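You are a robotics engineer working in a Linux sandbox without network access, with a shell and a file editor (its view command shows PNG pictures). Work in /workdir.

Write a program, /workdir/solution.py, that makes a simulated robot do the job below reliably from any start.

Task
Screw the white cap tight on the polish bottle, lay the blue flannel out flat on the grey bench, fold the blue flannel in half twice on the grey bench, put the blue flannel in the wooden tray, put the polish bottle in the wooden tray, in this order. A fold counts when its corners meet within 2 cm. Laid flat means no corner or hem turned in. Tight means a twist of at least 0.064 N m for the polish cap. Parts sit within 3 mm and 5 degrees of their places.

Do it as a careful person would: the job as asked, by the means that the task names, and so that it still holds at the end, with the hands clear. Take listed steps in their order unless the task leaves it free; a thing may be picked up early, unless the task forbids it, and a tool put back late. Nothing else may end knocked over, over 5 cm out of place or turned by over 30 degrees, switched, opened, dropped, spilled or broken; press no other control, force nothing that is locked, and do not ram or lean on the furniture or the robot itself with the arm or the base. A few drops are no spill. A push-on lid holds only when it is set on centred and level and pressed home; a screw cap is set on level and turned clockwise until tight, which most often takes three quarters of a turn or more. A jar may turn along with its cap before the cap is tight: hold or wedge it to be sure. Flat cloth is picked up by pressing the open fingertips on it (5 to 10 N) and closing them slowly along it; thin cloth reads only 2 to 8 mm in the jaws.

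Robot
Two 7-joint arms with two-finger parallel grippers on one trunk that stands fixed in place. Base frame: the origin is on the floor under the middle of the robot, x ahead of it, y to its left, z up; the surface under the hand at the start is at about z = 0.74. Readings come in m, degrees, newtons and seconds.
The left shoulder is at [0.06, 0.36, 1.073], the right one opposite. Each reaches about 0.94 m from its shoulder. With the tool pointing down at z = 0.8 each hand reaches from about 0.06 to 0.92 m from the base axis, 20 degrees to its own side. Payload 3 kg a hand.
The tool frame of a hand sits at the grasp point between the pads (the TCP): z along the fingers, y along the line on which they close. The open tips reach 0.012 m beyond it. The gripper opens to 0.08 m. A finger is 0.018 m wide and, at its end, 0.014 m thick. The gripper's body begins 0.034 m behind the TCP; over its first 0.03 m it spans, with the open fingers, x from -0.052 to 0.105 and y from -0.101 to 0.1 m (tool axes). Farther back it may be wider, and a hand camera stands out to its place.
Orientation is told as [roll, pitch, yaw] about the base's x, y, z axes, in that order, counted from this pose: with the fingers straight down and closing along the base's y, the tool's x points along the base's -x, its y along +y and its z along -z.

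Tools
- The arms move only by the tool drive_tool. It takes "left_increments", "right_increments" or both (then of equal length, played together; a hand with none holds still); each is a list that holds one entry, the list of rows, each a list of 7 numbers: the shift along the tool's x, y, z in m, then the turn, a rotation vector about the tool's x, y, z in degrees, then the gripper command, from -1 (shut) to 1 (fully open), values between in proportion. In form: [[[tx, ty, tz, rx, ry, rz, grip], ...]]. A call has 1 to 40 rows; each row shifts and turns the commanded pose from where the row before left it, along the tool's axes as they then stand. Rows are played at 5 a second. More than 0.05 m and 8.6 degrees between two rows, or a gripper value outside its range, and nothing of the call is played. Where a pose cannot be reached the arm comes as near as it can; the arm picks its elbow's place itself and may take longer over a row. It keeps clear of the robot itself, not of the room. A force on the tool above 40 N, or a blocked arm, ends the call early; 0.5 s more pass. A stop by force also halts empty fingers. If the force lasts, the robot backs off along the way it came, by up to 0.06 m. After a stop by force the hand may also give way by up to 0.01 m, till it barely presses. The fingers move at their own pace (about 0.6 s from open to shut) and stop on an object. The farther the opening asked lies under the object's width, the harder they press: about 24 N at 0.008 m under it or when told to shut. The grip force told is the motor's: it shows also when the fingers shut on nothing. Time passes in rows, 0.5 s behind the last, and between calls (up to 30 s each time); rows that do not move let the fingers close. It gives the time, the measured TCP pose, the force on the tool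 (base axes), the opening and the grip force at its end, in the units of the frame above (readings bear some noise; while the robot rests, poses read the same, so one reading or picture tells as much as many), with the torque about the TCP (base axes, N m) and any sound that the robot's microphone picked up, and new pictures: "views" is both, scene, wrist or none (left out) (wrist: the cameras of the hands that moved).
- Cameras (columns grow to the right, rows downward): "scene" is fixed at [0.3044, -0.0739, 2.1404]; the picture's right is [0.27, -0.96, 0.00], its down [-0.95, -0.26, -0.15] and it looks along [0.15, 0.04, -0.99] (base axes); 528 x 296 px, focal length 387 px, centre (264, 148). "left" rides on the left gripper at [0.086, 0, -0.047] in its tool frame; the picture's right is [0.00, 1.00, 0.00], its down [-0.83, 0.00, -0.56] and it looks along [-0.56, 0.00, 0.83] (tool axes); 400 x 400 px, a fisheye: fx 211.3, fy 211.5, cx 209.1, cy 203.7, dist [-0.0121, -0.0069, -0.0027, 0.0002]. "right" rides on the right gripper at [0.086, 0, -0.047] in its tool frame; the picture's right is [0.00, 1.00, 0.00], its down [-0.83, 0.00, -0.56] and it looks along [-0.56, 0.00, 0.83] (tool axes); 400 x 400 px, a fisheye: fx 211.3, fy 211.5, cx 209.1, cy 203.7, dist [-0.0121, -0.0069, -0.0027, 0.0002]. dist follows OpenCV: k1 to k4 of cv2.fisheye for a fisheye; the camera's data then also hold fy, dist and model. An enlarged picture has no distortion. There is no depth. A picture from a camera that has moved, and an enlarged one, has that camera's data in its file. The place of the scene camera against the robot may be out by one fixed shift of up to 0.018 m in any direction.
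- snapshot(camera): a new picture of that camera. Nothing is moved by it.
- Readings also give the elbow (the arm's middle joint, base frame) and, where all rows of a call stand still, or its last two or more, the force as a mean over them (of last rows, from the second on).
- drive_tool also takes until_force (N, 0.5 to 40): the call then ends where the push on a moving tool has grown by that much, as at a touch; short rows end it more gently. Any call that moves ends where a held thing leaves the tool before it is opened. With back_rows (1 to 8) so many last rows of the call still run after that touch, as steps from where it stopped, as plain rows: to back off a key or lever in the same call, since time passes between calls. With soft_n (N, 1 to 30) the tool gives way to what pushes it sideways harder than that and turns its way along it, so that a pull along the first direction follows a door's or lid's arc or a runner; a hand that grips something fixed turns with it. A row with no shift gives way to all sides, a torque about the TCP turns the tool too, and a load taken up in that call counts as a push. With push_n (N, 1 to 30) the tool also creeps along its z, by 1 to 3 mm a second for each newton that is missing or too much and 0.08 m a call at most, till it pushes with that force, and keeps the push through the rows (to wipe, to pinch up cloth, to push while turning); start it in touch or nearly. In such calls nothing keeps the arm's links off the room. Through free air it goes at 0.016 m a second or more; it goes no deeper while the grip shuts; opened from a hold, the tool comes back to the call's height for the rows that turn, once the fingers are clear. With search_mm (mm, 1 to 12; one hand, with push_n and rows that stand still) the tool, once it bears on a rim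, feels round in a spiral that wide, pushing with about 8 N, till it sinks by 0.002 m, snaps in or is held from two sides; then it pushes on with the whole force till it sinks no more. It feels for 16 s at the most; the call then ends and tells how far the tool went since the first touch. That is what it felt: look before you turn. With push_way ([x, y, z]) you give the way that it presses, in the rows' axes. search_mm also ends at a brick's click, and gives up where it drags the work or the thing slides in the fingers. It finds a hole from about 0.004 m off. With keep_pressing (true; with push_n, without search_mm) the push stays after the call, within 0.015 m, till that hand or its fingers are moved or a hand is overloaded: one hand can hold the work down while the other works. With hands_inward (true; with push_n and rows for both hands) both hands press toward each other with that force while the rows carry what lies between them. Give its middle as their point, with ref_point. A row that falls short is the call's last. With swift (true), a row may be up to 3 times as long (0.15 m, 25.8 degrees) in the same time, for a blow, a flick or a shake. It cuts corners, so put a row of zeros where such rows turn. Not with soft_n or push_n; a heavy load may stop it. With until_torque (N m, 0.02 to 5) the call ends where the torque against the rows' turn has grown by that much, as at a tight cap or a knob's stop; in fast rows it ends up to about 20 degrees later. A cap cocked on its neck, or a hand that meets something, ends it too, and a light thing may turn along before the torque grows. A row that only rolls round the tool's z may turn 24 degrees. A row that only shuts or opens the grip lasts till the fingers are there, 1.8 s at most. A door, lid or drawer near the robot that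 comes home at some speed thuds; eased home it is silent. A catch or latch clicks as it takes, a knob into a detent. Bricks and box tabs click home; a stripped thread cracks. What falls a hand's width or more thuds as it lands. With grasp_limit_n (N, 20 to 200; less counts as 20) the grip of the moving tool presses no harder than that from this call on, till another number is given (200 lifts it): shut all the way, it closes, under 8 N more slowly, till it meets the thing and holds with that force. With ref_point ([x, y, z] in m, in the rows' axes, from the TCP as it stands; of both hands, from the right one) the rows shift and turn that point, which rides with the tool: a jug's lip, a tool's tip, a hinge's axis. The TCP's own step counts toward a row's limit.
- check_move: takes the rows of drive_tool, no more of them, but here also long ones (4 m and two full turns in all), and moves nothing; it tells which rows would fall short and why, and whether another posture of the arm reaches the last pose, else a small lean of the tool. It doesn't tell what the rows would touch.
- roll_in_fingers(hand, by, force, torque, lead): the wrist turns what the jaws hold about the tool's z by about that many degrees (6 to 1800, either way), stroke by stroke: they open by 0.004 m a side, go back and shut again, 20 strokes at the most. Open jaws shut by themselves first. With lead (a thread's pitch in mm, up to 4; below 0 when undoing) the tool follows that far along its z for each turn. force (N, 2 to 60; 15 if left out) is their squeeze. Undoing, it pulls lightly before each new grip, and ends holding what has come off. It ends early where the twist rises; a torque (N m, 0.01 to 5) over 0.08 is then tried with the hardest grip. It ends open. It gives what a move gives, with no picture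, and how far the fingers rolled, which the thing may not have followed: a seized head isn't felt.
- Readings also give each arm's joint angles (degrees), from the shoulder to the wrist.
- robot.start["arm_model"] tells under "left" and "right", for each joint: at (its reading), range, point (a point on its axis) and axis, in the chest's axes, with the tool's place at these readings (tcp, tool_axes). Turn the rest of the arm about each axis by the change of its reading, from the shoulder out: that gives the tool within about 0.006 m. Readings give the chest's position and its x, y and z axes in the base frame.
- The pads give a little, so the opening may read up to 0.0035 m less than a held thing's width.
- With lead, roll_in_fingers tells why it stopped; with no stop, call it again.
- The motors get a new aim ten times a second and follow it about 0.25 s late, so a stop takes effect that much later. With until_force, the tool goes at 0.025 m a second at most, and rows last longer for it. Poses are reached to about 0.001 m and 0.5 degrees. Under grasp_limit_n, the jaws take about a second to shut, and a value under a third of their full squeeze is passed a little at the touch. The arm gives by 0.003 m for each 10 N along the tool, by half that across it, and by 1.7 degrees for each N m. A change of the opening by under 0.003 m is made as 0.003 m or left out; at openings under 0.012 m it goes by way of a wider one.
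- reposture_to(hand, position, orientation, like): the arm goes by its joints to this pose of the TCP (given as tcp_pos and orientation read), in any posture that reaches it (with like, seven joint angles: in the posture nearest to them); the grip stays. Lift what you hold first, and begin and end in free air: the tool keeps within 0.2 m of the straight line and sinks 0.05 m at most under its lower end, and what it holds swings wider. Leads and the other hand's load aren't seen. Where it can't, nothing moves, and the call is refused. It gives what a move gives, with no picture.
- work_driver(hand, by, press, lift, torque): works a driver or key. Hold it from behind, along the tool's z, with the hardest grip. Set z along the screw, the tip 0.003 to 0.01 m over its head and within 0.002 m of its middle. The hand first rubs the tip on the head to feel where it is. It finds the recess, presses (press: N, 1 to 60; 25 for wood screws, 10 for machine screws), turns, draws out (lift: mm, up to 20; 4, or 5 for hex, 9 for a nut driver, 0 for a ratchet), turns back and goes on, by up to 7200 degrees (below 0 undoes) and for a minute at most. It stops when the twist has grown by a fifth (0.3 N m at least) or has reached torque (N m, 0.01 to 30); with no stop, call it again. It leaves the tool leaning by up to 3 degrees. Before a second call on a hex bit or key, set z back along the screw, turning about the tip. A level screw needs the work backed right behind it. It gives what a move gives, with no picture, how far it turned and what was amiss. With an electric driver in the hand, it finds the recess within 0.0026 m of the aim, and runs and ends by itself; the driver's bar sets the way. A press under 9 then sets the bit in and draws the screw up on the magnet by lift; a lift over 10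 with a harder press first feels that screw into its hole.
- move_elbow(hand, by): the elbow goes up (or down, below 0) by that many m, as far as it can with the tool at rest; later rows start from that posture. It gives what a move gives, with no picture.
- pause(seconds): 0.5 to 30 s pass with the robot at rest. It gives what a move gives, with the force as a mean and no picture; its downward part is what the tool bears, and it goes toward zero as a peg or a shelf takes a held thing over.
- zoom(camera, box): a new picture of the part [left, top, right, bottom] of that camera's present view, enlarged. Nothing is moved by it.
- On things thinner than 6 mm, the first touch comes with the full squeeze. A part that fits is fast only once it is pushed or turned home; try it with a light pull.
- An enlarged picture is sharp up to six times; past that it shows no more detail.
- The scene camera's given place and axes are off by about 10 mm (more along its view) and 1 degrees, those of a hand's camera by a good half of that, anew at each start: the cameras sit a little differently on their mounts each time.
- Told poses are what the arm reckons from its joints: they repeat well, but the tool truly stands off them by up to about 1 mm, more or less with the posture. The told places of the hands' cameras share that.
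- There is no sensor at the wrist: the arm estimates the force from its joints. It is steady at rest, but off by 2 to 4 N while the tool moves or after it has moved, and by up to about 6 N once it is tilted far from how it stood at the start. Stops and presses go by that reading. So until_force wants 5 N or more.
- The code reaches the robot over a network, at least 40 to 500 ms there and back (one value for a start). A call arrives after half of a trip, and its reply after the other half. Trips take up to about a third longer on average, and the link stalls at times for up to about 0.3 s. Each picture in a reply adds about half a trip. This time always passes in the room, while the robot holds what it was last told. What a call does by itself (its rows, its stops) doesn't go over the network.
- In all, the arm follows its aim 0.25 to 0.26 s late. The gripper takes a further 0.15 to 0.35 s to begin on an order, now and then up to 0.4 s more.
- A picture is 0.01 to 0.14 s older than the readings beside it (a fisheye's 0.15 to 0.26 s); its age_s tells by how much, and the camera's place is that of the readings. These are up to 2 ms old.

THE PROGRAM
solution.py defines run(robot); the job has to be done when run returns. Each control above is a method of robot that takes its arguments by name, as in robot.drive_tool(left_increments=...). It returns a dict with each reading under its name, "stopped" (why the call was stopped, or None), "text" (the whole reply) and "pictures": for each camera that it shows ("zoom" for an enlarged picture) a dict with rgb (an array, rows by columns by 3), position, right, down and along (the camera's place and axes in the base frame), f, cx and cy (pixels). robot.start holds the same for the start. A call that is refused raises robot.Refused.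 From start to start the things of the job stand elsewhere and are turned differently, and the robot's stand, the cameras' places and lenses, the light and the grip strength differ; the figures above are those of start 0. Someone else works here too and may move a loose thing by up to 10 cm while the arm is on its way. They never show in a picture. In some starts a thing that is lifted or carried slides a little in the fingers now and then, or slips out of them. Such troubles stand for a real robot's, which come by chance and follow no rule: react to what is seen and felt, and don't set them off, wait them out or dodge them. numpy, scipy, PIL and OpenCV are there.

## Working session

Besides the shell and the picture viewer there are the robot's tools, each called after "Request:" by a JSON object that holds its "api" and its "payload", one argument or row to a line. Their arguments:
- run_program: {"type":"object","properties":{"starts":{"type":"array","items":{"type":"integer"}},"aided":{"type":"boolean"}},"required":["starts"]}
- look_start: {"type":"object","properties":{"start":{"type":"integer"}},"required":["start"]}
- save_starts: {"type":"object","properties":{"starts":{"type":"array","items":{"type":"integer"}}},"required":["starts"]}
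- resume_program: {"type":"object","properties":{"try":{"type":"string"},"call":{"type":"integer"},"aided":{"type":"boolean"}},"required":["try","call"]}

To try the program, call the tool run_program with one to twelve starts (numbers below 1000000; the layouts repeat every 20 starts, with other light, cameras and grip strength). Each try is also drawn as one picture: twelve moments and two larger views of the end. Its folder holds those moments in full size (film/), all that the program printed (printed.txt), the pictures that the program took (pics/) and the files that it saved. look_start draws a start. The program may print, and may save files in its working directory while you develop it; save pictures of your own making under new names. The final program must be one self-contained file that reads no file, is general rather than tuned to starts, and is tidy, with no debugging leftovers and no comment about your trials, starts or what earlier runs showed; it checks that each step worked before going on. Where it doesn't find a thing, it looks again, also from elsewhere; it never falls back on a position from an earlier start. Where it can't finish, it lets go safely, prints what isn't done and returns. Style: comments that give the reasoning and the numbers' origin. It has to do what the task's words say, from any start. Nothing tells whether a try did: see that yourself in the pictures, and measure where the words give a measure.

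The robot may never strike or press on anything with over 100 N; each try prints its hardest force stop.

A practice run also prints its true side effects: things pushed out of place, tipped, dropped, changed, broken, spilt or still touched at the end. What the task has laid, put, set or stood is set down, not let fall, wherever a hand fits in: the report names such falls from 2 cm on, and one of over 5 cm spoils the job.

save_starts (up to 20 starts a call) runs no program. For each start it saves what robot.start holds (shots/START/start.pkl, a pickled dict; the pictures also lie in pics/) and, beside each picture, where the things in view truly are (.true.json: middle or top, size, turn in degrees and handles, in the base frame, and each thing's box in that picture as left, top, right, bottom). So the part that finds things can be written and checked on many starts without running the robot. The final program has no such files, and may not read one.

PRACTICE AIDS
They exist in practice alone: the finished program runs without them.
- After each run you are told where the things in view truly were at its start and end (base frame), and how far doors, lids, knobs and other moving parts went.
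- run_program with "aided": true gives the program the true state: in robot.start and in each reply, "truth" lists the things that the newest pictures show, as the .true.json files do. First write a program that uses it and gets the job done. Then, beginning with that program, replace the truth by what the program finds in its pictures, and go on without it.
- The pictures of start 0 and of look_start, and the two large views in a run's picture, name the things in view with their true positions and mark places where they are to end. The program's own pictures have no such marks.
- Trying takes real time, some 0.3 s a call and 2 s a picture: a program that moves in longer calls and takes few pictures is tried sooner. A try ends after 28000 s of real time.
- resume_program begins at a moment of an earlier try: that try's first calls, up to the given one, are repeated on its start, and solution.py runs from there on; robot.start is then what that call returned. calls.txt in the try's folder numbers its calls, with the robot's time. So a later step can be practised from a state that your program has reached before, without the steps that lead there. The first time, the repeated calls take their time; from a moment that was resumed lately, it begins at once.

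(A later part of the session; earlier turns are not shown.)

```bash
cd /workdir; cat src/b_vision.py; cat src/c_eyes.py
```

```text
# ---------------------------------------------------------------- cameras

def project(picture, points):
    ray = np.asarray(points, float) - picture["position"]
    x, y, z = ray @ picture["right"], ray @ picture["down"], ray @ picture["along"]
    if picture.get("model") == "fisheye":
        radius = np.hypot(x, y) + 1e-12
        angle = np.arctan2(radius, z)
        scale = angle * np.polyval([*picture["dist"][::-1], 1], angle ** 2) / radius
    else:
        scale = 1 / np.maximum(z, 1e-6)
    return np.stack([picture["cx"] + picture["f"] * x * scale,
                     picture["cy"] + picture.get("fy", picture["f"]) * y * scale], -1)


def remounted(picture, error):
    """The picture with its camera shifted and turned by the mount's error, given in tool axes."""
    axes, change = picture["tool"], error - picture.get("error", 0)
    turn = Rotation.from_rotvec(axes @ change[3:]).as_matrix()
    return dict(picture, error=error, position=picture["position"] + axes @ change[:3],
                **{name: turn @ picture[name] for name in ("right", "down", "along")})


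def find_pads(pictures, tcp):
    """The last picture, a point on each open pad, and the pixels at which these show.

    The pads are the only thing that is dark in pictures from different places. The point is where
    a pad's end meets its innermost bulge, at (0.0065, +-0.0368, 0.011) in the tool frame."""
    axes = pictures[-1]["tool"]
    grey = np.max([p["rgb"].mean(2) / np.median(p["rgb"][100:300, 100:300]) for p in pictures], 0)
    grey = cv2.GaussianBlur(grey, (0, 0), 0.7)
    seen = []
    for side in (-1, 1):
        corner = project(pictures[-1], tcp + axes @ [0, side * 0.043, 0.003]).astype(int) - 45
        patch = cv2.resize(grey[corner[1]:corner[1] + 90, corner[0]:corner[0] + 90], None,
                           fx=4, fy=4, interpolation=cv2.INTER_CUBIC)
        dark = patch < 0.52 * np.percentile(patch, 4) + 0.48 * np.median(patch)
        dark = cv2.morphologyEx(dark.astype("u1"), cv2.MORPH_OPEN, disc(25))
        _, labels, stats, middles = cv2.connectedComponentsWithStats(dark)
        weight = stats[1:, cv2.CC_STAT_AREA] / (1 + ((middles[1:] - 180) ** 2).sum(1) / 100 ** 2)
        if len(weight) == 0:
            return None
        rows, columns = np.nonzero(labels == 1 + np.argmax(weight))
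        if not 8000 < len(rows) < 30000:        # a pad covers about 28 x 42 px, here 4 times enlarged
            return None
        end = np.percentile(rows, 2)
        bulge = np.percentile(columns[rows < end + 104], 50 - 48 * side)
        seen.append(corner + (np.array([bulge, end]) + 0.5) / 4 - 0.5)
    marks = tcp + np.array([[0.0065, -0.0368, 0.011], [0.0065, 0.0368, 0.011]]) @ axes.T
    return pictures[-1], marks, np.array(seen)


def fit_mount(pads, views=()):
    """The mount's error that best explains where the pads show and, in `views`, the same points
    on the bench as (picture, places). Returns it with the points' true places and the misfit."""
    spread = np.repeat([0.005, 0.009], 3)       # of the mounts: half the scene camera's, in m and radians
    known = [(pads[0], pads[1], pads[2])] if pads else []
    shown = [(picture, project(picture, on_bench(places))) for picture, places in views]

    def misfit(x):
        off = [(project(remounted(p, x[:6]), marks) - seen) / 0.7 for p, marks, seen in known]
        off += [(project(remounted(p, x[:6]), on_bench(x[6:])) - seen) / 0.4 for p, seen in shown]
        return np.concatenate([x[:6] / spread] + [part.ravel() for part in off])

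    fit = least_squares(misfit, np.append(np.zeros(6), views[0][1] if views else []), x_scale=0.005)
    return fit.x[:6], fit.x[6:].reshape(-1, 2), fit.cost


def on_bench(places, z=BENCH + 0.002):
    places = np.reshape(places, (-1, 2))
    return np.c_[places, np.full(len(places), z)]


def disc(size):
    return cv2.getStructuringElement(cv2.MORPH_ELLIPSE, (size, size))


class Plan:
    """A picture redrawn as seen from straight above, true to scale at one height."""

    def __init__(self, pictures, middle, half, z=BENCH + 0.002, grain=0.001, below=0.25):
        self.grain, self.z = grain, z
        self.origin = np.asarray(middle, float)[:2] - half
        size = np.round(2 * np.broadcast_to(half, 2) / grain).astype(int)
        self.xy = self.place(np.stack(np.meshgrid(np.arange(size[0]), np.arange(size[1])), -1))
        points = np.dstack([self.xy, np.full(self.xy.shape[:2], z)])
        self.rgb = np.zeros((size[1], size[0], 3), "f4")
        self.seen = np.zeros((size[1], size[0]), bool)
        for picture in pictures:
            pixel = project(picture, points).astype("f4")
            height, width = picture["rgb"].shape[:2]
            inside = (pixel > 1).all(-1) & (pixel < [width - 2, height - 2]).all(-1)
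            inside &= open_view(picture, points, below)
            rgb = cv2.remap(picture["rgb"], pixel[..., 0], pixel[..., 1], cv2.INTER_CUBIC)
            self.rgb[inside] = rgb[inside]
            self.seen |= inside

    def place(self, pixel):
        return self.origin + (np.asarray(pixel) + 0.5) * self.grain

    def tint(self, white):
        """Logarithms of red and of blue over green, less those of the grey bench."""
        return tints(cv2.GaussianBlur(self.rgb, (0, 0), 0.8)) - white

    def outlines(self, mask):
        """The outlines of a mask's blobs in the base frame, the largest first."""
        found = cv2.findContours(mask.astype("u1"), cv2.RETR_EXTERNAL, cv2.CHAIN_APPROX_NONE)[0]
        return [self.place(c[:, 0]) for c in sorted(found, key=cv2.contourArea, reverse=True)]


def open_view(picture, points, below=0.25):
    """Which points lie within the lens's circle and short of the fingers, whose tips show
    14 degrees (a slope of 0.25) below its axis."""
    ray = points - picture["position"]
    along = ray @ picture["along"]
    return (along > 0.59 * np.linalg.norm(ray, axis=-1)) & (ray @ picture["down"] < below * along)


def tints(rgb):
    level = np.log(np.asarray(rgb, "f4") + 8)
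    return level[..., [0, 2]] - level[..., [1]]


def area(outline):
    return cv2.contourArea(np.asarray(outline, "f4"))


# ---------------------------------------------------------------- the flannel in pictures

def blue_mask(plan, white):
    """The flannel is 0.75 bluer than red, so its edge lies at half that; the sheen on its
    ridges brings it down to 0.2. Teal things are no bluer than they are green."""
    tint = plan.tint(white)
    blueness = (tint[..., 1] - tint[..., 0]) * (plan.seen & (tint[..., 1] > 0.04))
    sheen = cv2.erode((blueness > 0.18).astype("u1"), disc(5))
    return cv2.morphologyEx((blueness > 0.38) | sheen, cv2.MORPH_CLOSE, disc(3))


def flannel_outline(plan, white):
    """The outline of the largest blue patch, a point each millimetre, counter-clockwise."""
    found = plan.outlines(blue_mask(plan, white))
    if not found or area(found[0]) < 0.02 ** 2:
        return None
    line = gaussian_filter1d(found[0], 1.0, axis=0, mode="wrap")
    if cv2.contourArea(line.astype("f4"), True) < 0:
        line = line[::-1]
    line = np.vstack([line, line[:1]])
    length = np.append(0, np.cumsum(np.linalg.norm(np.diff(line, axis=0), axis=1)))
    steps = np.arange(0, length[-1], 0.001)
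    return np.stack([np.interp(steps, length, line[:, k]) for k in (0, 1)], 1)


BLUNT = 3.0      # the flaw from which a bend no longer passes for a corner


class Corner:
    """A corner of an outline: tip, way (unit bisector, inward), angle, index on the outline,
    and flaw: about 1 or less for a cut corner lying flat, more for the rounded bend of a fold."""

    def __init__(self, outline, index):
        hems, bend = [], 0
        for side in (-1, 1):
            hem = outline[(index + side * np.arange(4, 25)) % len(outline)]
            middle = hem.mean(0)
            along, across = np.linalg.svd(hem - middle)[2]
            hems.append((middle, along * np.sign(along @ (middle - outline[index]))))
            bend = max(bend, np.abs((hem - middle) @ across).max())
        (a, along_a), (b, along_b) = hems
        self.tip = a + along_a * np.linalg.lstsq(np.c_[along_a, -along_b], b - a, rcond=None)[0][0]
        self.way = unit(along_a + along_b)
        self.angle = np.degrees(np.arccos(np.clip(along_a @ along_b, -1, 1)))
        self.index = index
        blunt = np.linalg.norm(outline - self.tip, axis=1).min()
        self.flaw = abs(self.angle - 90) / 25 + bend / 0.001 + max(0, blunt - 0.002) / 0.002


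def inner_angles(outline, arm):
    """The angle at each point of an outline, between the points `arm` millimetres to either side."""
    back, ahead = np.roll(outline, arm, 0) - outline, np.roll(outline, -arm, 0) - outline
    cross = ahead[:, 0] * back[:, 1] - ahead[:, 1] * back[:, 0]
    return np.degrees(np.arctan2(cross, (back * ahead).sum(1))) % 360


def corners_of(outline, arm=12, widest=135):
    """Where the outline bends outward by more than 45 degrees within `arm` millimetres."""
    angle = inner_angles(outline, arm)
    sharpest = np.min([np.roll(angle, k) for k in range(-arm, arm + 1)], 0)
    return [Corner(outline, i) for i in np.nonzero((angle < widest) & (angle == sharpest))[0]]


def holds_on(outline, point):
    """The places to pinch: corners, blunt bends, under which a corner is often tucked, and
    the place nearest to a point."""
    found = [c for c in corners_of(outline) if c.flaw < BLUNT]
    nearest = np.linalg.norm(outline - point, axis=1).argmin()
    for bend in corners_of(outline, 40) + [Corner(outline, nearest)]:
        tip = outline[bend.index]
        if all(np.linalg.norm(c.tip - tip) > 0.035 for c in found):
            bend.tip, bend.flaw = tip, BLUNT
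            bend.way = leftward(unit(outline[(bend.index + 25) % len(outline)] - outline[bend.index - 25]))
            found.append(bend)
    return found


class Sheet:
    """Straight lines through the four sides of an outline. Their `corners` come in the order
    near left, near right, far right, far left; `gaps` tells how far the cloth stays off each,
    `points` its angle there, and `dent` how far it strays from the lines elsewhere."""

    def __init__(self, outline):
        box = cv2.boxPoints(cv2.minAreaRect(outline.astype("f4"))).astype(float)
        box = box[np.argsort([(bearing(p - box.mean(0)) - 90) % 360 for p in box])]
        sides = np.roll(box, -1, 0) - box
        depths = np.array([(outline - a) @ leftward(unit(side)) for a, side in zip(box, sides)])
        normals, offsets = [], []
        for k, (a, side) in enumerate(zip(box, sides)):
            hem = outline[(depths.argmin(0) == k) & (np.abs((outline - a) @ side / (side @ side) - 0.5) < 0.38)]
            line = [*unit(side), *a]
            if len(hem) > 20:
                line = cv2.fitLine((1000 * hem).astype("f4"), cv2.DIST_HUBER, 0, 0.01, 0.01).ravel() / [1, 1, 1000, 1000]
            normals.append(leftward(line[:2]))
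            offsets.append(normals[-1] @ line[2:])
        normals, offsets = np.array(normals), np.array(offsets)
        self.place(np.array([np.linalg.lstsq(normals[[k - 1, k]], offsets[[k - 1, k]], rcond=None)[0]
                             for k in range(4)]))
        to_corners = np.linalg.norm(outline[:, None] - self.corners, axis=-1)
        self.gaps = to_corners.min(0)
        self.points = np.array([inner_angles(outline, 7)[near].min() for near in (to_corners < self.gaps + 0.002).T])
        self.dent = np.abs(outline @ normals.T - offsets).min(1)[to_corners.min(1) > 0.05].max(initial=0)
        self.outline = outline

    def place(self, corners):
        self.corners, self.middle = corners, corners.mean(0)
        lengthwise = (corners[2] + corners[3] - corners[0] - corners[1]) / 2
        self.ahead, self.length = unit(lengthwise), np.linalg.norm(lengthwise)
        self.left = leftward(self.ahead)
        self.width = (corners[0] + corners[3] - corners[1] - corners[2]) @ self.left / 2


def edge_along(outline, point, way):
    """Where the outline is met on going from `point` along `way`, over a fingertip's width."""
    ahead, aside = ((outline - point) @ np.c_[way, leftward(way)]).T
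    met = ahead[(np.abs(aside) < 0.008) & (ahead > 0)]
    if len(met) == 0:
        raise Failed("an edge of the flannel is not to be seen")
    return point + way * np.median(met[met < met.min() + 0.015])


# ---------------------------------------------------------------- the hard things in pictures

TRAY = np.array([0.32, 0.235])      # outside; its rim is 0.025 high and 0.005 thick
RIM, FLOOR = BENCH + 0.025, BENCH + 0.005
CAP_RADIUS, CAP_HEIGHT = 0.0125, 0.017
NECK = BENCH + 0.1055               # the white insert in the bottle's mouth, 0.0165 across
CAPPED = BENCH + 0.108              # the top of the cap once it is screwed down
BOTTLE_RADIUS = 0.021


def grey_mask(plan, white):
    """The bare bench: no tint, and neither much darker nor much lighter than most of it."""
    level = cv2.GaussianBlur(plan.rgb.mean(2), (0, 0), 0.8)
    plain = plan.seen & (np.abs(plan.tint(white)).max(2) < 0.07)
    usual = np.percentile(level[plain], 60) if plain.any() else 1
    return plain & (level > 0.55 * usual) & (level < 1.35 * usual)


def front_edge(picture, white):
    """The x of the bench's front edge, where the largest grey patch ends toward the robot.
    About 0.007 m of that patch is the slab's front face."""
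    plan = Plan([picture], (0.42, picture["position"][1]), (0.27, 0.2), z=BENCH, grain=0.002)
    grey = cv2.morphologyEx(grey_mask(plan, white).astype("u1"), cv2.MORPH_OPEN, disc(9))
    _, labels, stats, _ = cv2.connectedComponentsWithStats(grey)
    bench = labels == 1 + np.argmax(stats[1:, cv2.CC_STAT_AREA])
    return 0.007 + plan.origin[0] + plan.grain * np.median(bench.argmax(1)[bench.any(1)])


class Tray:
    """`along` points down its length, away from the robot, and `across` to its left."""

    def __init__(self, middle, yaw):
        self.middle, self.along, self.across = np.array(middle), heading(yaw), heading(yaw + 90)
        self.right = self.at(0, -TRAY[1] / 2)[1] - TRAY[0] / 2 * abs(self.along[1])

    def at(self, along, across):
        return self.middle + along * self.along + across * self.across

    def local(self, points):
        return (np.asarray(points) - self.middle) @ np.c_[self.along, self.across]

    def outside(self, points):
        return (np.abs(self.local(points)) - TRAY / 2).max(-1)


def find_tray(picture, white):
    """Fits the tray's outline to a dark brown patch: red 0.37 over green, where the light
    wood of the next bench has 0.17. The flannel may lie in it."""
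    plan = Plan([picture], (0.7, picture["position"][1]), (0.38, 0.5), z=RIM, grain=0.002)
    tint = plan.tint(white)
    brown = plan.seen & (tint[..., 0] > 0.24) & (tint[..., 1] < -0.1)
    inner = cv2.erode(plan.seen.astype("u1"), disc(7))
    for outline in plan.outlines(cv2.morphologyEx(brown.astype("u1"), cv2.MORPH_CLOSE, disc(3)))[:3]:
        column, row = ((outline - plan.origin) / plan.grain).astype(int).T
        edge = outline[inner[row, column] > 0]
        middle, _, yaw = cv2.minAreaRect(outline.astype("f4"))
        if len(edge) < 150:
            continue
        fit = least_squares(lambda p: Tray(p[:2], p[2]).outside(edge) + 0.001, [*middle, (yaw + 45) % 90 - 45],
                            loss="cauchy", f_scale=0.004, x_scale=[0.01, 0.01, 3])
        tray = Tray(fit.x[:2], fit.x[2])
        on_rim = tray.local(edge[np.abs(fit.fun) < 0.008])
        if len(on_rim) > 0.5 * len(edge) and np.all(np.ptp(on_rim, axis=0) > (0.1, 0.21)):
            return tray
    return None


def white_discs(picture, white, middle, half, z, radius):
    """Middles of white discs of this radius at this height, the clearest first. A third of
    the rim may be faint, since a cap's white wall adjoins its top on the camera's side."""
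    plan = Plan([picture], middle, half, z, 0.0005 if half < 0.08 else 0.001, below=0.42)
    level = cv2.GaussianBlur(np.log(np.maximum(plan.rgb[..., 2], 0) + 8), (0, 0), 0.7)
    ways = heading(np.arange(0, 360, 15)).T

    def ring(image, size):
        return np.array([cv2.warpAffine(image, np.c_[np.eye(2), -way * size / plan.grain], image.shape[::-1])
                         for way in ways])

    score = np.sort(ring(level, radius - 0.003) - ring(level, radius + 0.003), 0)[8]
    plain = (plan.seen & (np.abs(plan.tint(white)).max(2) < 0.12)).astype("f4")
    score *= (ring(plain, radius / 2).mean(0) > 0.8) & (ring(plan.seen.astype("f4"), radius + 0.004).min(0) > 0.9)
    steps = ring(level, radius - 0.001) - ring(level, radius + 0.001)
    near = int(0.007 / plan.grain)
    peaks = np.argwhere((score > 0.1) & (score == cv2.dilate(score, disc(3 * near | 1))))
    found = []
    for row, column in sorted(peaks, key=lambda p: -score[tuple(p)]):
        part = np.s_[row - near:row + near + 1, column - near:column + near + 1]
        free = ways @ unit(plan.xy[row, column] - picture["position"][:2]) > -0.3
        fit = np.tanh(steps[free][(np.s_[:], *part)] / 0.3).mean(0)
        weight = np.maximum(fit - 0.85 * fit.max(), 1e-6)
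        found.append(np.average(plan.xy[part].reshape(-1, 2), 0, weight.ravel()))
    return found


def colours_round(picture, xy, radius, z):
    ring = on_bench(xy + radius * heading(np.arange(0, 360, 15)).T, z)
    pixel = project(picture, ring).astype("f4")[None]
    return cv2.remap(picture["rgb"], pixel[..., 0], pixel[..., 1], cv2.INTER_LINEAR)[0]


def amber(tint):
    """The bottle is 1.0 redder than blue; the tray has 0.6."""
    return (tint[..., 0] - tint[..., 1] > 0.72) & (tint[..., 1] < -0.25)


def find_bottles(picture, white, middle, half, capped, floor=BENCH):
    """The bottle is a white top over an amber shoulder."""
    z, radius = (CAPPED, CAP_RADIUS) if capped else (NECK, 0.0082)
    for xy in white_discs(picture, white, middle, half, z + floor - BENCH, radius):
        if amber(tints(colours_round(picture, xy, 0.017, floor + 0.075)) - white).mean() > 0.5:
            yield xy


class Cap:
    """A spot that may be the cap. Seen from straight above it is `upright` if it is a full disc.
    On its side it is a block, 0.017 m long in the direction `axis`; open end up it is hollow."""

    def __init__(self, outline, plan, lighter, brown):
        box = cv2.boxPoints(cv2.minAreaRect(1000 * outline.astype("f4"))).astype(float) / 1000
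        short, long = sorted(np.diff(box[:3], axis=0), key=np.linalg.norm)
        self.xy, self.sides = box.mean(0), np.linalg.norm([short, long], axis=1)
        away = np.linalg.norm(plan.xy - self.xy, axis=-1)
        middle, rim = np.median(lighter[away < 0.005]), np.percentile(lighter[abs(away - 0.011) < 0.0015], 60)
        hollow = middle < 0.7 * rim
        self.axis = None if hollow or self.sides[0] > 0.0205 else bearing(short)
        self.upright = not hollow and self.axis is None
        # The cap is 1.5 times as light as the bench and lies apart; the bottle's white top has amber by it.
        round_it = plan.seen & (abs(away - 0.025) < 0.007)
        self.likely = ((rim > 1.03 if hollow else middle > 1.4) and brown[away < 0.025].mean() < 0.04
                       and np.sum(abs(lighter[round_it] - 0.9) < 0.3) > 0.7 * round_it.sum())


def find_caps(picture, white, middle, half):
    """Untinted spots of the cap's size: light ones, and dark ones for its inside."""
    plan = Plan([picture], middle, half, BENCH + CAP_HEIGHT)
    if not plan.seen.any():
        return
    blue = np.where(plan.seen, plan.rgb[..., 2], np.median(plan.rgb[plan.seen, 2])).clip(0, 255).astype("u1")
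    lighter = (cv2.GaussianBlur(blue, (0, 0), 0.8) + 8.0) / (cv2.medianBlur(blue, 61) + 8.0)
    tint = plan.tint(white)
    plain = plan.seen & (np.abs(tint).max(2) < 0.15)
    for mask in (lighter > 1.25, lighter < 0.75):
        for outline in plan.outlines(cv2.morphologyEx((plain & mask).astype("u1"), cv2.MORPH_CLOSE, disc(3))):
            if 0.012 ** 2 < area(cv2.convexHull(outline.astype("f4"))) < 0.033 ** 2:
                cap = Cap(outline, plan, lighter, plan.seen & amber(tint))
                if cap.likely and 0.013 < cap.sides[0] and cap.sides[1] < 0.04:
                    yield cap

# ---------------------------------------------------------------- looking

SURVEY = 1.115          # TCP height from which a hand's camera takes in the whole flannel
HOVER = 0.86            # TCP height for a last look at a corner; the heap is up to 0.08 high


class Eyes:
    def __init__(self, arms):
        self.arms = arms
        self.error = {h: np.zeros(6) for h in HANDS}
        self.pads, self.white = dict.fromkeys(HANDS), {}

    def corrected(self, hand, picture):
        return remounted(dict(picture, tool=tool_axes(self.arms.pose[hand])), self.error[hand])

    def picture(self, hand):
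        """The picture that came with the last move, or a new one."""
        reply = self.arms.reply
        if hand not in reply.get("pictures", {}):
            reply = self.arms.robot.snapshot(camera=hand)
        return self.corrected(hand, reply["pictures"][hand])

    def enlarged(self, hand, picture, middle, radius, z=BENCH):
        ring = [[*(np.asarray(middle)[:2] + radius * heading(a)), z] for a in range(0, 360, 30)]
        pixels = project(picture, ring)
        size = int(np.clip(np.ptp(pixels, axis=0).max(), 66, 300))
        left, top = np.clip((pixels.min(0) + pixels.max(0) - size) / 2, 0, 400 - size).astype(int).tolist()
        reply = self.arms.robot.zoom(camera=hand, box=[left, top, left + size, top + size])
        return self.corrected(hand, reply["pictures"]["zoom"])

    def calibrate(self):
        """Finds each camera's true place and the bench's colour in it. Returns the last pictures."""
        taken = {h: [] for h in HANDS}
        # low enough for the pads to stand against the bench, and turned so that the background changes
        for x, y, z, yaw in [(0.44, 0.27, 0.97, 0), (0.40, 0.20, 0.95, -10), (0.42, 0.22, 0.95, 25),
                             (0.60, 0.30, 0.96, 35), (0.56, 0.20, 0.97, 5), (0.44, 0.20, 1.10, 0),
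                             (0.62, 0.22, 0.95, 20), (0.38, 0.30, 0.95, 45), (0.44, 0.20, 1.10, 0)]:
            self.arms.must({h: [(pose((x, SIDE[h] * y - 0.05), z, -SIDE[h] * yaw), 0.08)] for h in HANDS},
                           look=True)
            for hand in HANDS:
                taken[hand].append(self.picture(hand))
                pads = z > 1 and not self.pads[hand] and find_pads(taken[hand], self.arms.pose[hand][:3])
                if pads:
                    error, _, misfit = fit_mount(pads)
                    if misfit < 11:
                        self.pads[hand], self.error[hand] = pads, error
            if all(self.pads.values()):
                break
        pictures = {h: self.picture(h) for h in HANDS}
        for hand in HANDS:
            plan = Plan([pictures[hand]], (0.65, -0.15), (0.2, 0.35), grain=0.003)
            tint = plan.tint(0)[plan.seen]
            white = np.median(tint, 0)
            for width in (0.25, 0.15, 0.08):
                white = np.median(tint[np.abs(tint - white).max(1) < width], 0)
            self.white[hand] = white
        return pictures

    def survey(self, hand, middle, radius, yaw=None, aside=0.0, height=SURVEY):
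        """Takes the hand's camera over a place. Returns its picture."""
        arms = self.arms
        arms.park(OTHER[hand])
        yaw = arms.pose[hand][3] if yaw is None else yaw
        while not yaw_fits(hand, middle, yaw, 30):
            yaw -= np.sign(yaw - bearing(outward(hand, middle))) * 10
        # the camera rides 0.086 m behind the TCP and sees 20 degrees behind itself
        behind = max(min(0.06, radius), radius - 0.35 * (height - BENCH))
        goal = pose(middle + heading(yaw) * (0.086 - behind) + heading(yaw + 90) * aside, height, yaw)
        goal[0] = max(goal[0], 0.32)        # clear of the trunk
        while not in_reach(hand, goal):
            goal = moved(goal, 0.01 * outward(hand, goal) * (-1 if stretch(hand, goal) > 0.4 else 1))
        arms.must({hand: [moved(arms.pose[hand], z=max(CLEAR, arms.pose[hand][2])), goal]}, turn=8.4, look=True)
        return self.picture(hand)


class Site:
    """The bench's `front` edge and the tray. The flannel is worked on to the right of y = `left`."""

    def __init__(self, eyes):
        self.eyes = eyes
        self.pictures = eyes.calibrate()
        self.front = np.mean([front_edge(self.pictures[h], eyes.white[h]) for h in HANDS])
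        trays = [find_tray(self.pictures[h], eyes.white[h]) for h in HANDS]
        self.tray = next(filter(None, trays), Tray((self.front + 0.3, 0), 0))
        self.look_at_tray()

    def look_at_tray(self):
        for shift in ((0, 0), (-0.05, 0.15), (-0.05, -0.15), (0, 0.3)):
            middle = self.tray.middle + shift
            hand = handier(middle)
            tray = find_tray(self.eyes.survey(hand, middle, 0.2, 0), self.eyes.white[hand])
            if tray:
                self.tray, self.left = tray, tray.right - 0.02
                return
        raise Failed("the tray is not to be seen")
```

```bash
cd /workdir; sed -n 1,300p src/d_cloth.py
```

```text
# ---------------------------------------------------------------- the flannel

SHORT, LONG = 0.314, 0.392      # the flannel's sides
INSET = 0.029                   # from a corner's tip to the middle of a pinch: both fingertips lie on the cloth
SPAN = 0.034                    # opening for that pinch
HELD = 0.0015                   # two plies read 0.002 or more, empty jaws 0.001 or less


class Hold:
    """A pinched corner: `twist` is the hand's yaw less the bearing of the corner's bisector."""

    def __init__(self, twist, span):
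        self.twist, self.span = twist, span


class Flannel:
    def __init__(self, arms, eyes, site):
        self.arms, self.eyes, self.site = arms, eyes, site
        self.middle, self.radius = np.array([site.front + 0.23, site.left - 0.2]), 0.2

    def look(self, yaw=None, aside=0.0):
        """The flannel's outline, seen by the right hand from above."""
        for _ in range(4):
            self.picture = picture = self.eyes.survey(RIGHT, self.middle, self.radius, yaw, aside)
            white = self.eyes.white[RIGHT]
            rough = flannel_outline(Plan([picture], self.middle, 0.4, grain=0.002), white)
            if rough is None:
                raise Failed("the flannel is not to be seen")
            middle, radius = cv2.minEnclosingCircle(rough.astype("f4"))
            whole = open_view(picture, on_bench(middle + (rough - middle) * 1.06)).all()
            self.middle, self.radius = np.array(middle), radius + 0.02
            if whole:
                break
        sharp = self.eyes.enlarged(RIGHT, picture, self.middle, self.radius)
        self.plan = Plan([picture, sharp], self.middle, self.radius + 0.02)
        outline = flannel_outline(self.plan, white)
        keep('look', self.plan.rgb.astype('u1'), self.plan.origin, outline)  # DEV
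        return outline

    def close_look(self, hand, xy, z=BENCH + 0.002):
        """The outline round a place in the hand's present picture."""
        plan = Plan([self.eyes.picture(hand)], xy, 0.1, z)
        outline = flannel_outline(plan, self.eyes.white[hand])
        keep('near', plan.rgb.astype('u1'), plan.origin, outline)  # DEV
        if outline is None:
            raise Failed("the flannel is not where it was")
        return outline

    def corner_near(self, hand, tip, within=0.06):
        near = [c for c in holds_on(self.close_look(hand, tip), tip) if np.linalg.norm(c.tip - tip) < within]
        return min(near, key=lambda c: c.flaw + np.linalg.norm(c.tip - tip) / 0.015, default=None)

    def press(self, hand, q, lowest=BENCH + TIPS - 0.004):
        """Sets the fingertips down on what lies under pose q."""
        arms = self.arms
        start = max(q[2], lowest + 0.014)
        arms.must({hand: [moved(q, z=start + 0.02), moved(q, z=start)]})
        arms.go({hand: [moved(q, z=lowest)]}, step=0.002, until_force=5)

    def stroke(self, hand, by, opening, push):
        """Opens or shuts the jaws slowly while the tips press on the cloth and the hand moves `by`."""
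        here, before = self.arms.pose[hand], self.arms.opening[hand]
        count = max(4, int(abs(opening - before) / 0.004))
        path = [(moved(here, by * k / count), before + (opening - before) * k / count) for k in range(count + 1)]
        return self.arms.go({hand: [None] + path}, push_n=push)

    def pinch(self, hand, tip, way, twist, inset=INSET, span=SPAN):
        """Pinches up the cloth at a corner. The hand moves inward by half the opening as it
        shuts, so that the rest of the cloth stays where it is. True if the jaws hold it."""
        arms = self.arms
        q = pose(tip + inset * way, 0.76, twist + bearing(way))
        q[3] = arms.pose[hand][3] + wrap(q[3] - arms.pose[hand][3])
        arms.must({hand: [(moved(q, z=0.82), span)]})
        self.press(hand, q)
        self.stroke(hand, way * span / 2, 0.0, 7)
        return arms.go({hand: [moved(arms.pose[hand], up=0.025)]}) and arms.width[hand] > HELD

    def way_over(self, hand, corner, twist):
        yaw = min((bearing(corner.way) + twist + k for k in (-360, 0, 360)),
                  key=lambda y: abs(SIDE[hand] * (y - bearing(outward(hand, corner.tip))) + 45))
        above = pose(corner.tip + INSET * corner.way, HOVER, yaw)
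        here = self.arms.pose[hand]
        return [(moved(here, z=max(here[2], HOVER)), SPAN), moved(above, z=max(HOVER, min(here[2], 0.95))), above]

    def take(self, hand, corner, twists):
        """Tries to pinch a corner with each hand yaw in turn, looking closely before each try."""
        for twist in twists:
            path = self.way_over(hand, corner, twist)
            if not self.arms.can({hand: path}):
                continue
            self.arms.must({hand: path}, look=True)
            corner = self.corner_near(hand, corner.tip)
            if corner is None:
                return None
            print('take', hand, twist, _r(corner.tip), _r(corner.way), corner.flaw); cloth()  # DEV
            if self.pinch(hand, corner.tip, corner.way, twist):
                return Hold(twist, SPAN)
        return None

    def unpinch(self, hand, way, span):
        """Sets a pinch down and undoes it: the opening fingertips spread the cloth out again."""
        arms = self.arms
        # coming down inward turns the dangling tip outward, so that it isn't tucked under
        here = moved(arms.pose[hand], way * 0.02, z=BENCH + TIPS + 0.004)
        arms.must({hand: [here]}, step=0.005)
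        arms.go({hand: [moved(here, z=BENCH + TIPS - 0.004)]}, step=0.002, until_force=5)
        self.stroke(hand, -way * (span / 2 + 0.026), span, 5)
        arms.must({hand: [moved(arms.pose[hand], up=0.04)]})

    def check_held(self):
        if min(self.arms.width.values()) < HELD:
            raise Failed("the flannel is not in both hands")

    def let_go(self):
        """Lowers whatever part of the flannel is still held onto the middle of its place, and opens."""
        arms, site = self.arms, self.site
        holding = [h for h in HANDS if arms.opening[h] < 0.002 and arms.width[h] > HELD]
        for hand in HANDS:
            if hand not in holding:
                arms.go({hand: [(moved(arms.pose[hand], up=0.02), 0.04)]})
                self.arms.park(hand)
        if any(arms.pose[h][2] > 0.8 for h in holding):
            middle = np.mean([arms.pose[h][:2] for h in holding], 0)
            by = np.array([site.front + 0.2, site.left - 0.15]) - middle
            by *= next((k for k in (1, 0.75, 0.5, 0.25) if all(
                reaching(h, moved(arms.pose[h], k * by, z=0.79, lean=(0, 0)), 25) is not None for h in holding)), 0)
            arms.go({h: [moved(arms.pose[h], 0.6 * by), moved(arms.pose[h], by, z=0.79)] for h in holding}, step=0.03)
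            self.middle, self.radius = middle + by, 0.3
        if holding:
            arms.go({h: [(None, 0.04)] * 3 + [moved(arms.pose[h], z=CLEAR)] for h in holding})

    def push_aside(self):
        """Slides the heap away from the tray, to lay bare what its edge covers."""
        sheet = Sheet(self.look())
        self.slide(sheet, np.array([sheet.middle[0], max(sheet.middle[1] - 0.08, self.site.left - 0.32)]), 0)

    def choose_pair(self, outline, tried):
        """Two places with a short hem between them, for the left and the right hand."""
        holds = holds_on(outline, SHOULDER[LEFT][:2])
        if area(outline) > 0.7 * SHORT * LONG:
            sheet = Sheet(outline)
            return [min(holds, key=lambda c: np.linalg.norm(c.tip - sheet.corners[k])) for k in (0, 3)]

        def cost(pair):
            a, b = pair
            chord, askew = np.linalg.norm(a.tip - b.tip), abs(wrap(bearing(b.tip - a.tip) + 90))
            between = (a.index - b.index) % len(outline) * 0.001
            # one free hem runs straight and is about as long as the short side
            hem = min(behind + 8 * (1 - chord / length) + max(0, 0.26 - length, length - 0.33) / 0.05
                      for length, behind in ((between, 0), (len(outline) * 0.001 - between, 2)))
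            failed = sum(np.linalg.norm(c.tip - tip) < 0.02 for c in pair for tip in tried)
            return (a.flaw + b.flaw + askew / 90 + hem + np.linalg.norm(a.tip - SHOULDER[LEFT][:2]) / 0.05
                    + 2 * failed + 100 * (askew > 115) + 1000 * max(0, 0.15 - chord))

        return min(((a, b) for a in holds for b in holds if a.index != b.index), key=cost)

    def bring_near(self, corner):
        """The right hand drags a corner to where the left one reaches it."""
        site = self.site
        hold = self.take(RIGHT, corner, (90, 0))
        if hold:
            here = self.arms.pose[RIGHT]
            goal = np.array([site.front + 0.09, site.left - 0.04])
            goal = here[:2] + unit(goal - here[:2]) * min(np.linalg.norm(goal - here[:2]),
                                                          np.linalg.norm(here[:2] - SHOULDER[LEFT][:2]) - 0.72)
            self.arms.must({RIGHT: [moved(here, z=0.79), pose(goal, 0.79, here[3])]}, step=0.03)
            self.unpinch(RIGHT, heading(here[3] - hold.twist), hold.span)

    def hang_and_lay(self, a, b):
        arms, site = self.arms, self.site
        holds = {RIGHT: self.take(RIGHT, b, (0, -90))}
        if not holds[RIGHT]:
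            return
        here = arms.pose[RIGHT]
        twists = (-90, 0) if holds[RIGHT].twist == 0 else (0, -90)
        aside = unit(unit(b.tip - a.tip) + [0, -1.5])
        for shift in (0, 0.04, 0.04, 0.04):
            here = moved(here, shift * aside)
            arms.must({RIGHT: [moved(here, z=0.80, lean=-30 * aside)]}, step=0.025)
            path = self.way_over(LEFT, a, twists[0])
            if arms.can({LEFT: path + [moved(path[-1], 0.03 * a.way, z=0.76)]}):
                break
        holds[LEFT] = self.take(LEFT, a, twists)
        if not holds[LEFT]:
            self.arms.park(LEFT)
            arms.must({RIGHT: [moved(here, z=0.78)]})
            self.unpinch(RIGHT, heading(here[3] - holds[RIGHT].twist), SPAN)
            return
        # Up and round until the hands stand side by side, leaning apart so that the arms keep clear.
        start = {h: arms.pose[h] for h in HANDS}
        middle, gap = (start[LEFT] + start[RIGHT])[:2] / 2, (start[LEFT] - start[RIGHT])[:2]
        yaw = {h: -135 * SIDE[h] + holds[h].twist for h in HANDS}
        hang = np.array([max(site.front - 0.02, 0.25), site.left - SHORT / 2])
        paths = {h: [] for h in HANDS}
        for share, z, lean in [(0, 0.82, 15), (0.15, 0.95, 22), (0.55, 1.08, 22), (1, 1.13, 10)]:
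            across = heading(bearing(gap) + min(1, 1.6 * share) * wrap(90 - bearing(gap)))
            apart = np.linalg.norm(gap) + share * max(0, 0.23 - np.linalg.norm(gap))
            for h in HANDS:
                paths[h].append(pose(middle + share * (hang - middle) + SIDE[h] * across * apart / 2, z,
                                     start[h][3] + share * (yaw[h] - start[h][3]),
                                     -SIDE[h] * unit(across + [0, 1.5]) * (lean if share or h == LEFT else 28)))
        arms.must(paths, step=0.035)
        arms.go({RIGHT: [moved(arms.pose[RIGHT], (0, arms.pose[LEFT][1] - 0.37 - arms.pose[RIGHT][1]))]},
                step=0.004, until_force=6)
        self.check_held()
        apart = arms.pose[LEFT][1] - arms.pose[RIGHT][1] - 0.004
        depth = LONG if apart < 0.295 else SHORT
        print('apart', apart, arms.width)  # DEV
        y = {LEFT: site.left - 0.035, RIGHT: site.left - 0.035 - apart}
        end = site.front + 0.02 + depth - 0.035
        while reaching(LEFT, pose((end + 0.015, y[LEFT]), 0.755, 0), 17) is None:
            end -= 0.005
        x = hang[0]
        way = [(x, BENCH + depth - 0.03), (x, BENCH + depth - 0.14), (x + 0.08, BENCH + depth - 0.21),
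               (end - 0.04, 0.788), (end, 0.777)]
        # close to the trunk the fingers point back, or the elbows would have to fold too far
        paths = {h: [pose((x, y[h]), z, yaw[h], (-np.clip((0.35 - x) * 220, 0, 22), 0)) for x, z in way]
                 for h in HANDS}
        lean = reaching(LEFT, pose((end + 0.015, y[LEFT]), 0.755, 0), 17)[4:]
        paths[LEFT][-2:] = [moved(q, lean=lean) for q in paths[LEFT][-2:]]
        arms.must(paths, step=0.03)
        for hand in HANDS:
            self.unpinch(hand, heading(-135 * SIDE[hand]), holds[hand].span)
        self.middle, self.radius = np.array([end - depth / 2 + 0.03, (y[LEFT] + y[RIGHT]) / 2]), 0.27

    def rub(self, hand, start, end):
        """Drags the top ply from one place to another under the shut fingertips."""
        arms = self.arms
        yaw = fitting_yaw(hand, start, bearing(outward(hand, start)), 0)
        leans = [reaching(hand, pose(xy, BENCH + TIPS, yaw), 25) for xy in (start, end)]
        if any(lean is None for lean in leans):
            raise Failed("a corner of the flannel is out of reach")
        q = pose(start, 0.768, yaw, max((r[4:] for r in leans), key=np.linalg.norm))
        arms.must({hand: [(moved(arms.pose[hand], z=max(arms.pose[hand][2], CLEAR)), 0.0), moved(q, z=CLEAR)]})
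        self.press(hand, q)
        arms.go({hand: [None, moved(arms.pose[hand], end - start)]}, step=0.005, push_n=5)
        arms.must({hand: [moved(arms.pose[hand], z=HOVER)]}, look=True)

    def draw_out(self, sheet):
        """Pulls out a wrinkle by the corner whose two sides fall shortest."""
        sides = np.roll(sheet.corners, -1, 0) - sheet.corners
        missing = np.maximum([SHORT, LONG, SHORT, LONG] - np.linalg.norm(sides, axis=1), 0)
        stretched = sides * (missing / np.linalg.norm(sides, axis=1))[:, None]
        pulls = np.roll(stretched, 1, 0) - stretched
        k = 2 + np.linalg.norm(pulls[2:], axis=1).argmax()
        start = sheet.corners[k] + (0.016 + sheet.gaps[k]) * unit(sheet.middle - sheet.corners[k])
        self.rub(RIGHT, start, start + 1.2 * pulls[k])

    def draw_on(self, sheet, by):
        """Slides the flannel farther onto the bench under the open fingertips, at its far hem."""
        arms = self.arms
        start = sheet.corners[2:].mean(0) - 0.022 * sheet.ahead
        q = pose(start, 0.768, 0)
        lean = reaching(RIGHT, moved(q, (by, 0), z=BENCH + TIPS), way=np.array([1.0, 0]))[4:]
        arms.must({RIGHT: [(moved(q, z=CLEAR, lean=lean), 0.08)]}, turn=8.4)
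        self.press(RIGHT, moved(q, lean=lean))
        arms.go({RIGHT: [None, moved(arms.pose[RIGHT], (by, 0))]}, step=0.008, push_n=7)
        arms.must({RIGHT: [moved(arms.pose[RIGHT], z=HOVER)]})

    def spread(self, tries=8):
        """Lays the flannel flat with its long sides pointing away. Returns it as a Sheet."""
        mended, tried, laid = 0, [], False
        for _ in range(tries):
            outline = self.look()
            cloth('look')  # DEV
            sheet = Sheet(outline)
            print('# sheet', _r([sheet.length, sheet.width, sheet.dent]), _r(sheet.gaps), _r(sheet.points, 0), _r(sheet.corners))  # DEV
            # a corner that has only slid inward keeps its point; one that is turned in is cut off straight
            tucked = np.any((sheet.gaps > 0.011) & (sheet.points > 148)) or sheet.gaps.max() > 0.03
            slack = np.array([LONG - sheet.length, SHORT - sheet.width])
            whole = not tucked and -0.012 < slack.min() and slack.max() < 0.035 and sheet.dent < 0.015
            short_of = self.site.front + 0.015 + LONG - sheet.corners[2:, 0].min()
            try:
                if laid and short_of > 0.008 and abs(slack[1]) < 0.02 and sheet.length > 0.17:
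                    laid = False
                    self.draw_on(sheet, short_of + 0.005)
                elif whole and slack.max() < 0.01 and sheet.dent < 0.01:
                    return sheet
                elif whole and mended < 2:
                    mended += 1
                    self.draw_out(sheet)
                else:
                    a, b = self.choose_pair(outline, tried)
                    mended, laid = 0, in_reach(LEFT, pose(a.tip + (INSET + SPAN / 2) * a.way, 0.752, 0))
                    if laid:
                        tried += [a.tip, b.tip]
                        self.hang_and_lay(a, b)
                    else:
                        self.bring_near(a)
            except Failed as trouble:
                print('# trouble', trouble)  # DEV
                self.let_go()
        raise Failed("the flannel is not laid flat")

    # ------------------------------------------------------------ folding

    def measure(self, sheet):
        """Two more looks, one from beside the last and one turned round, tell how the camera
```

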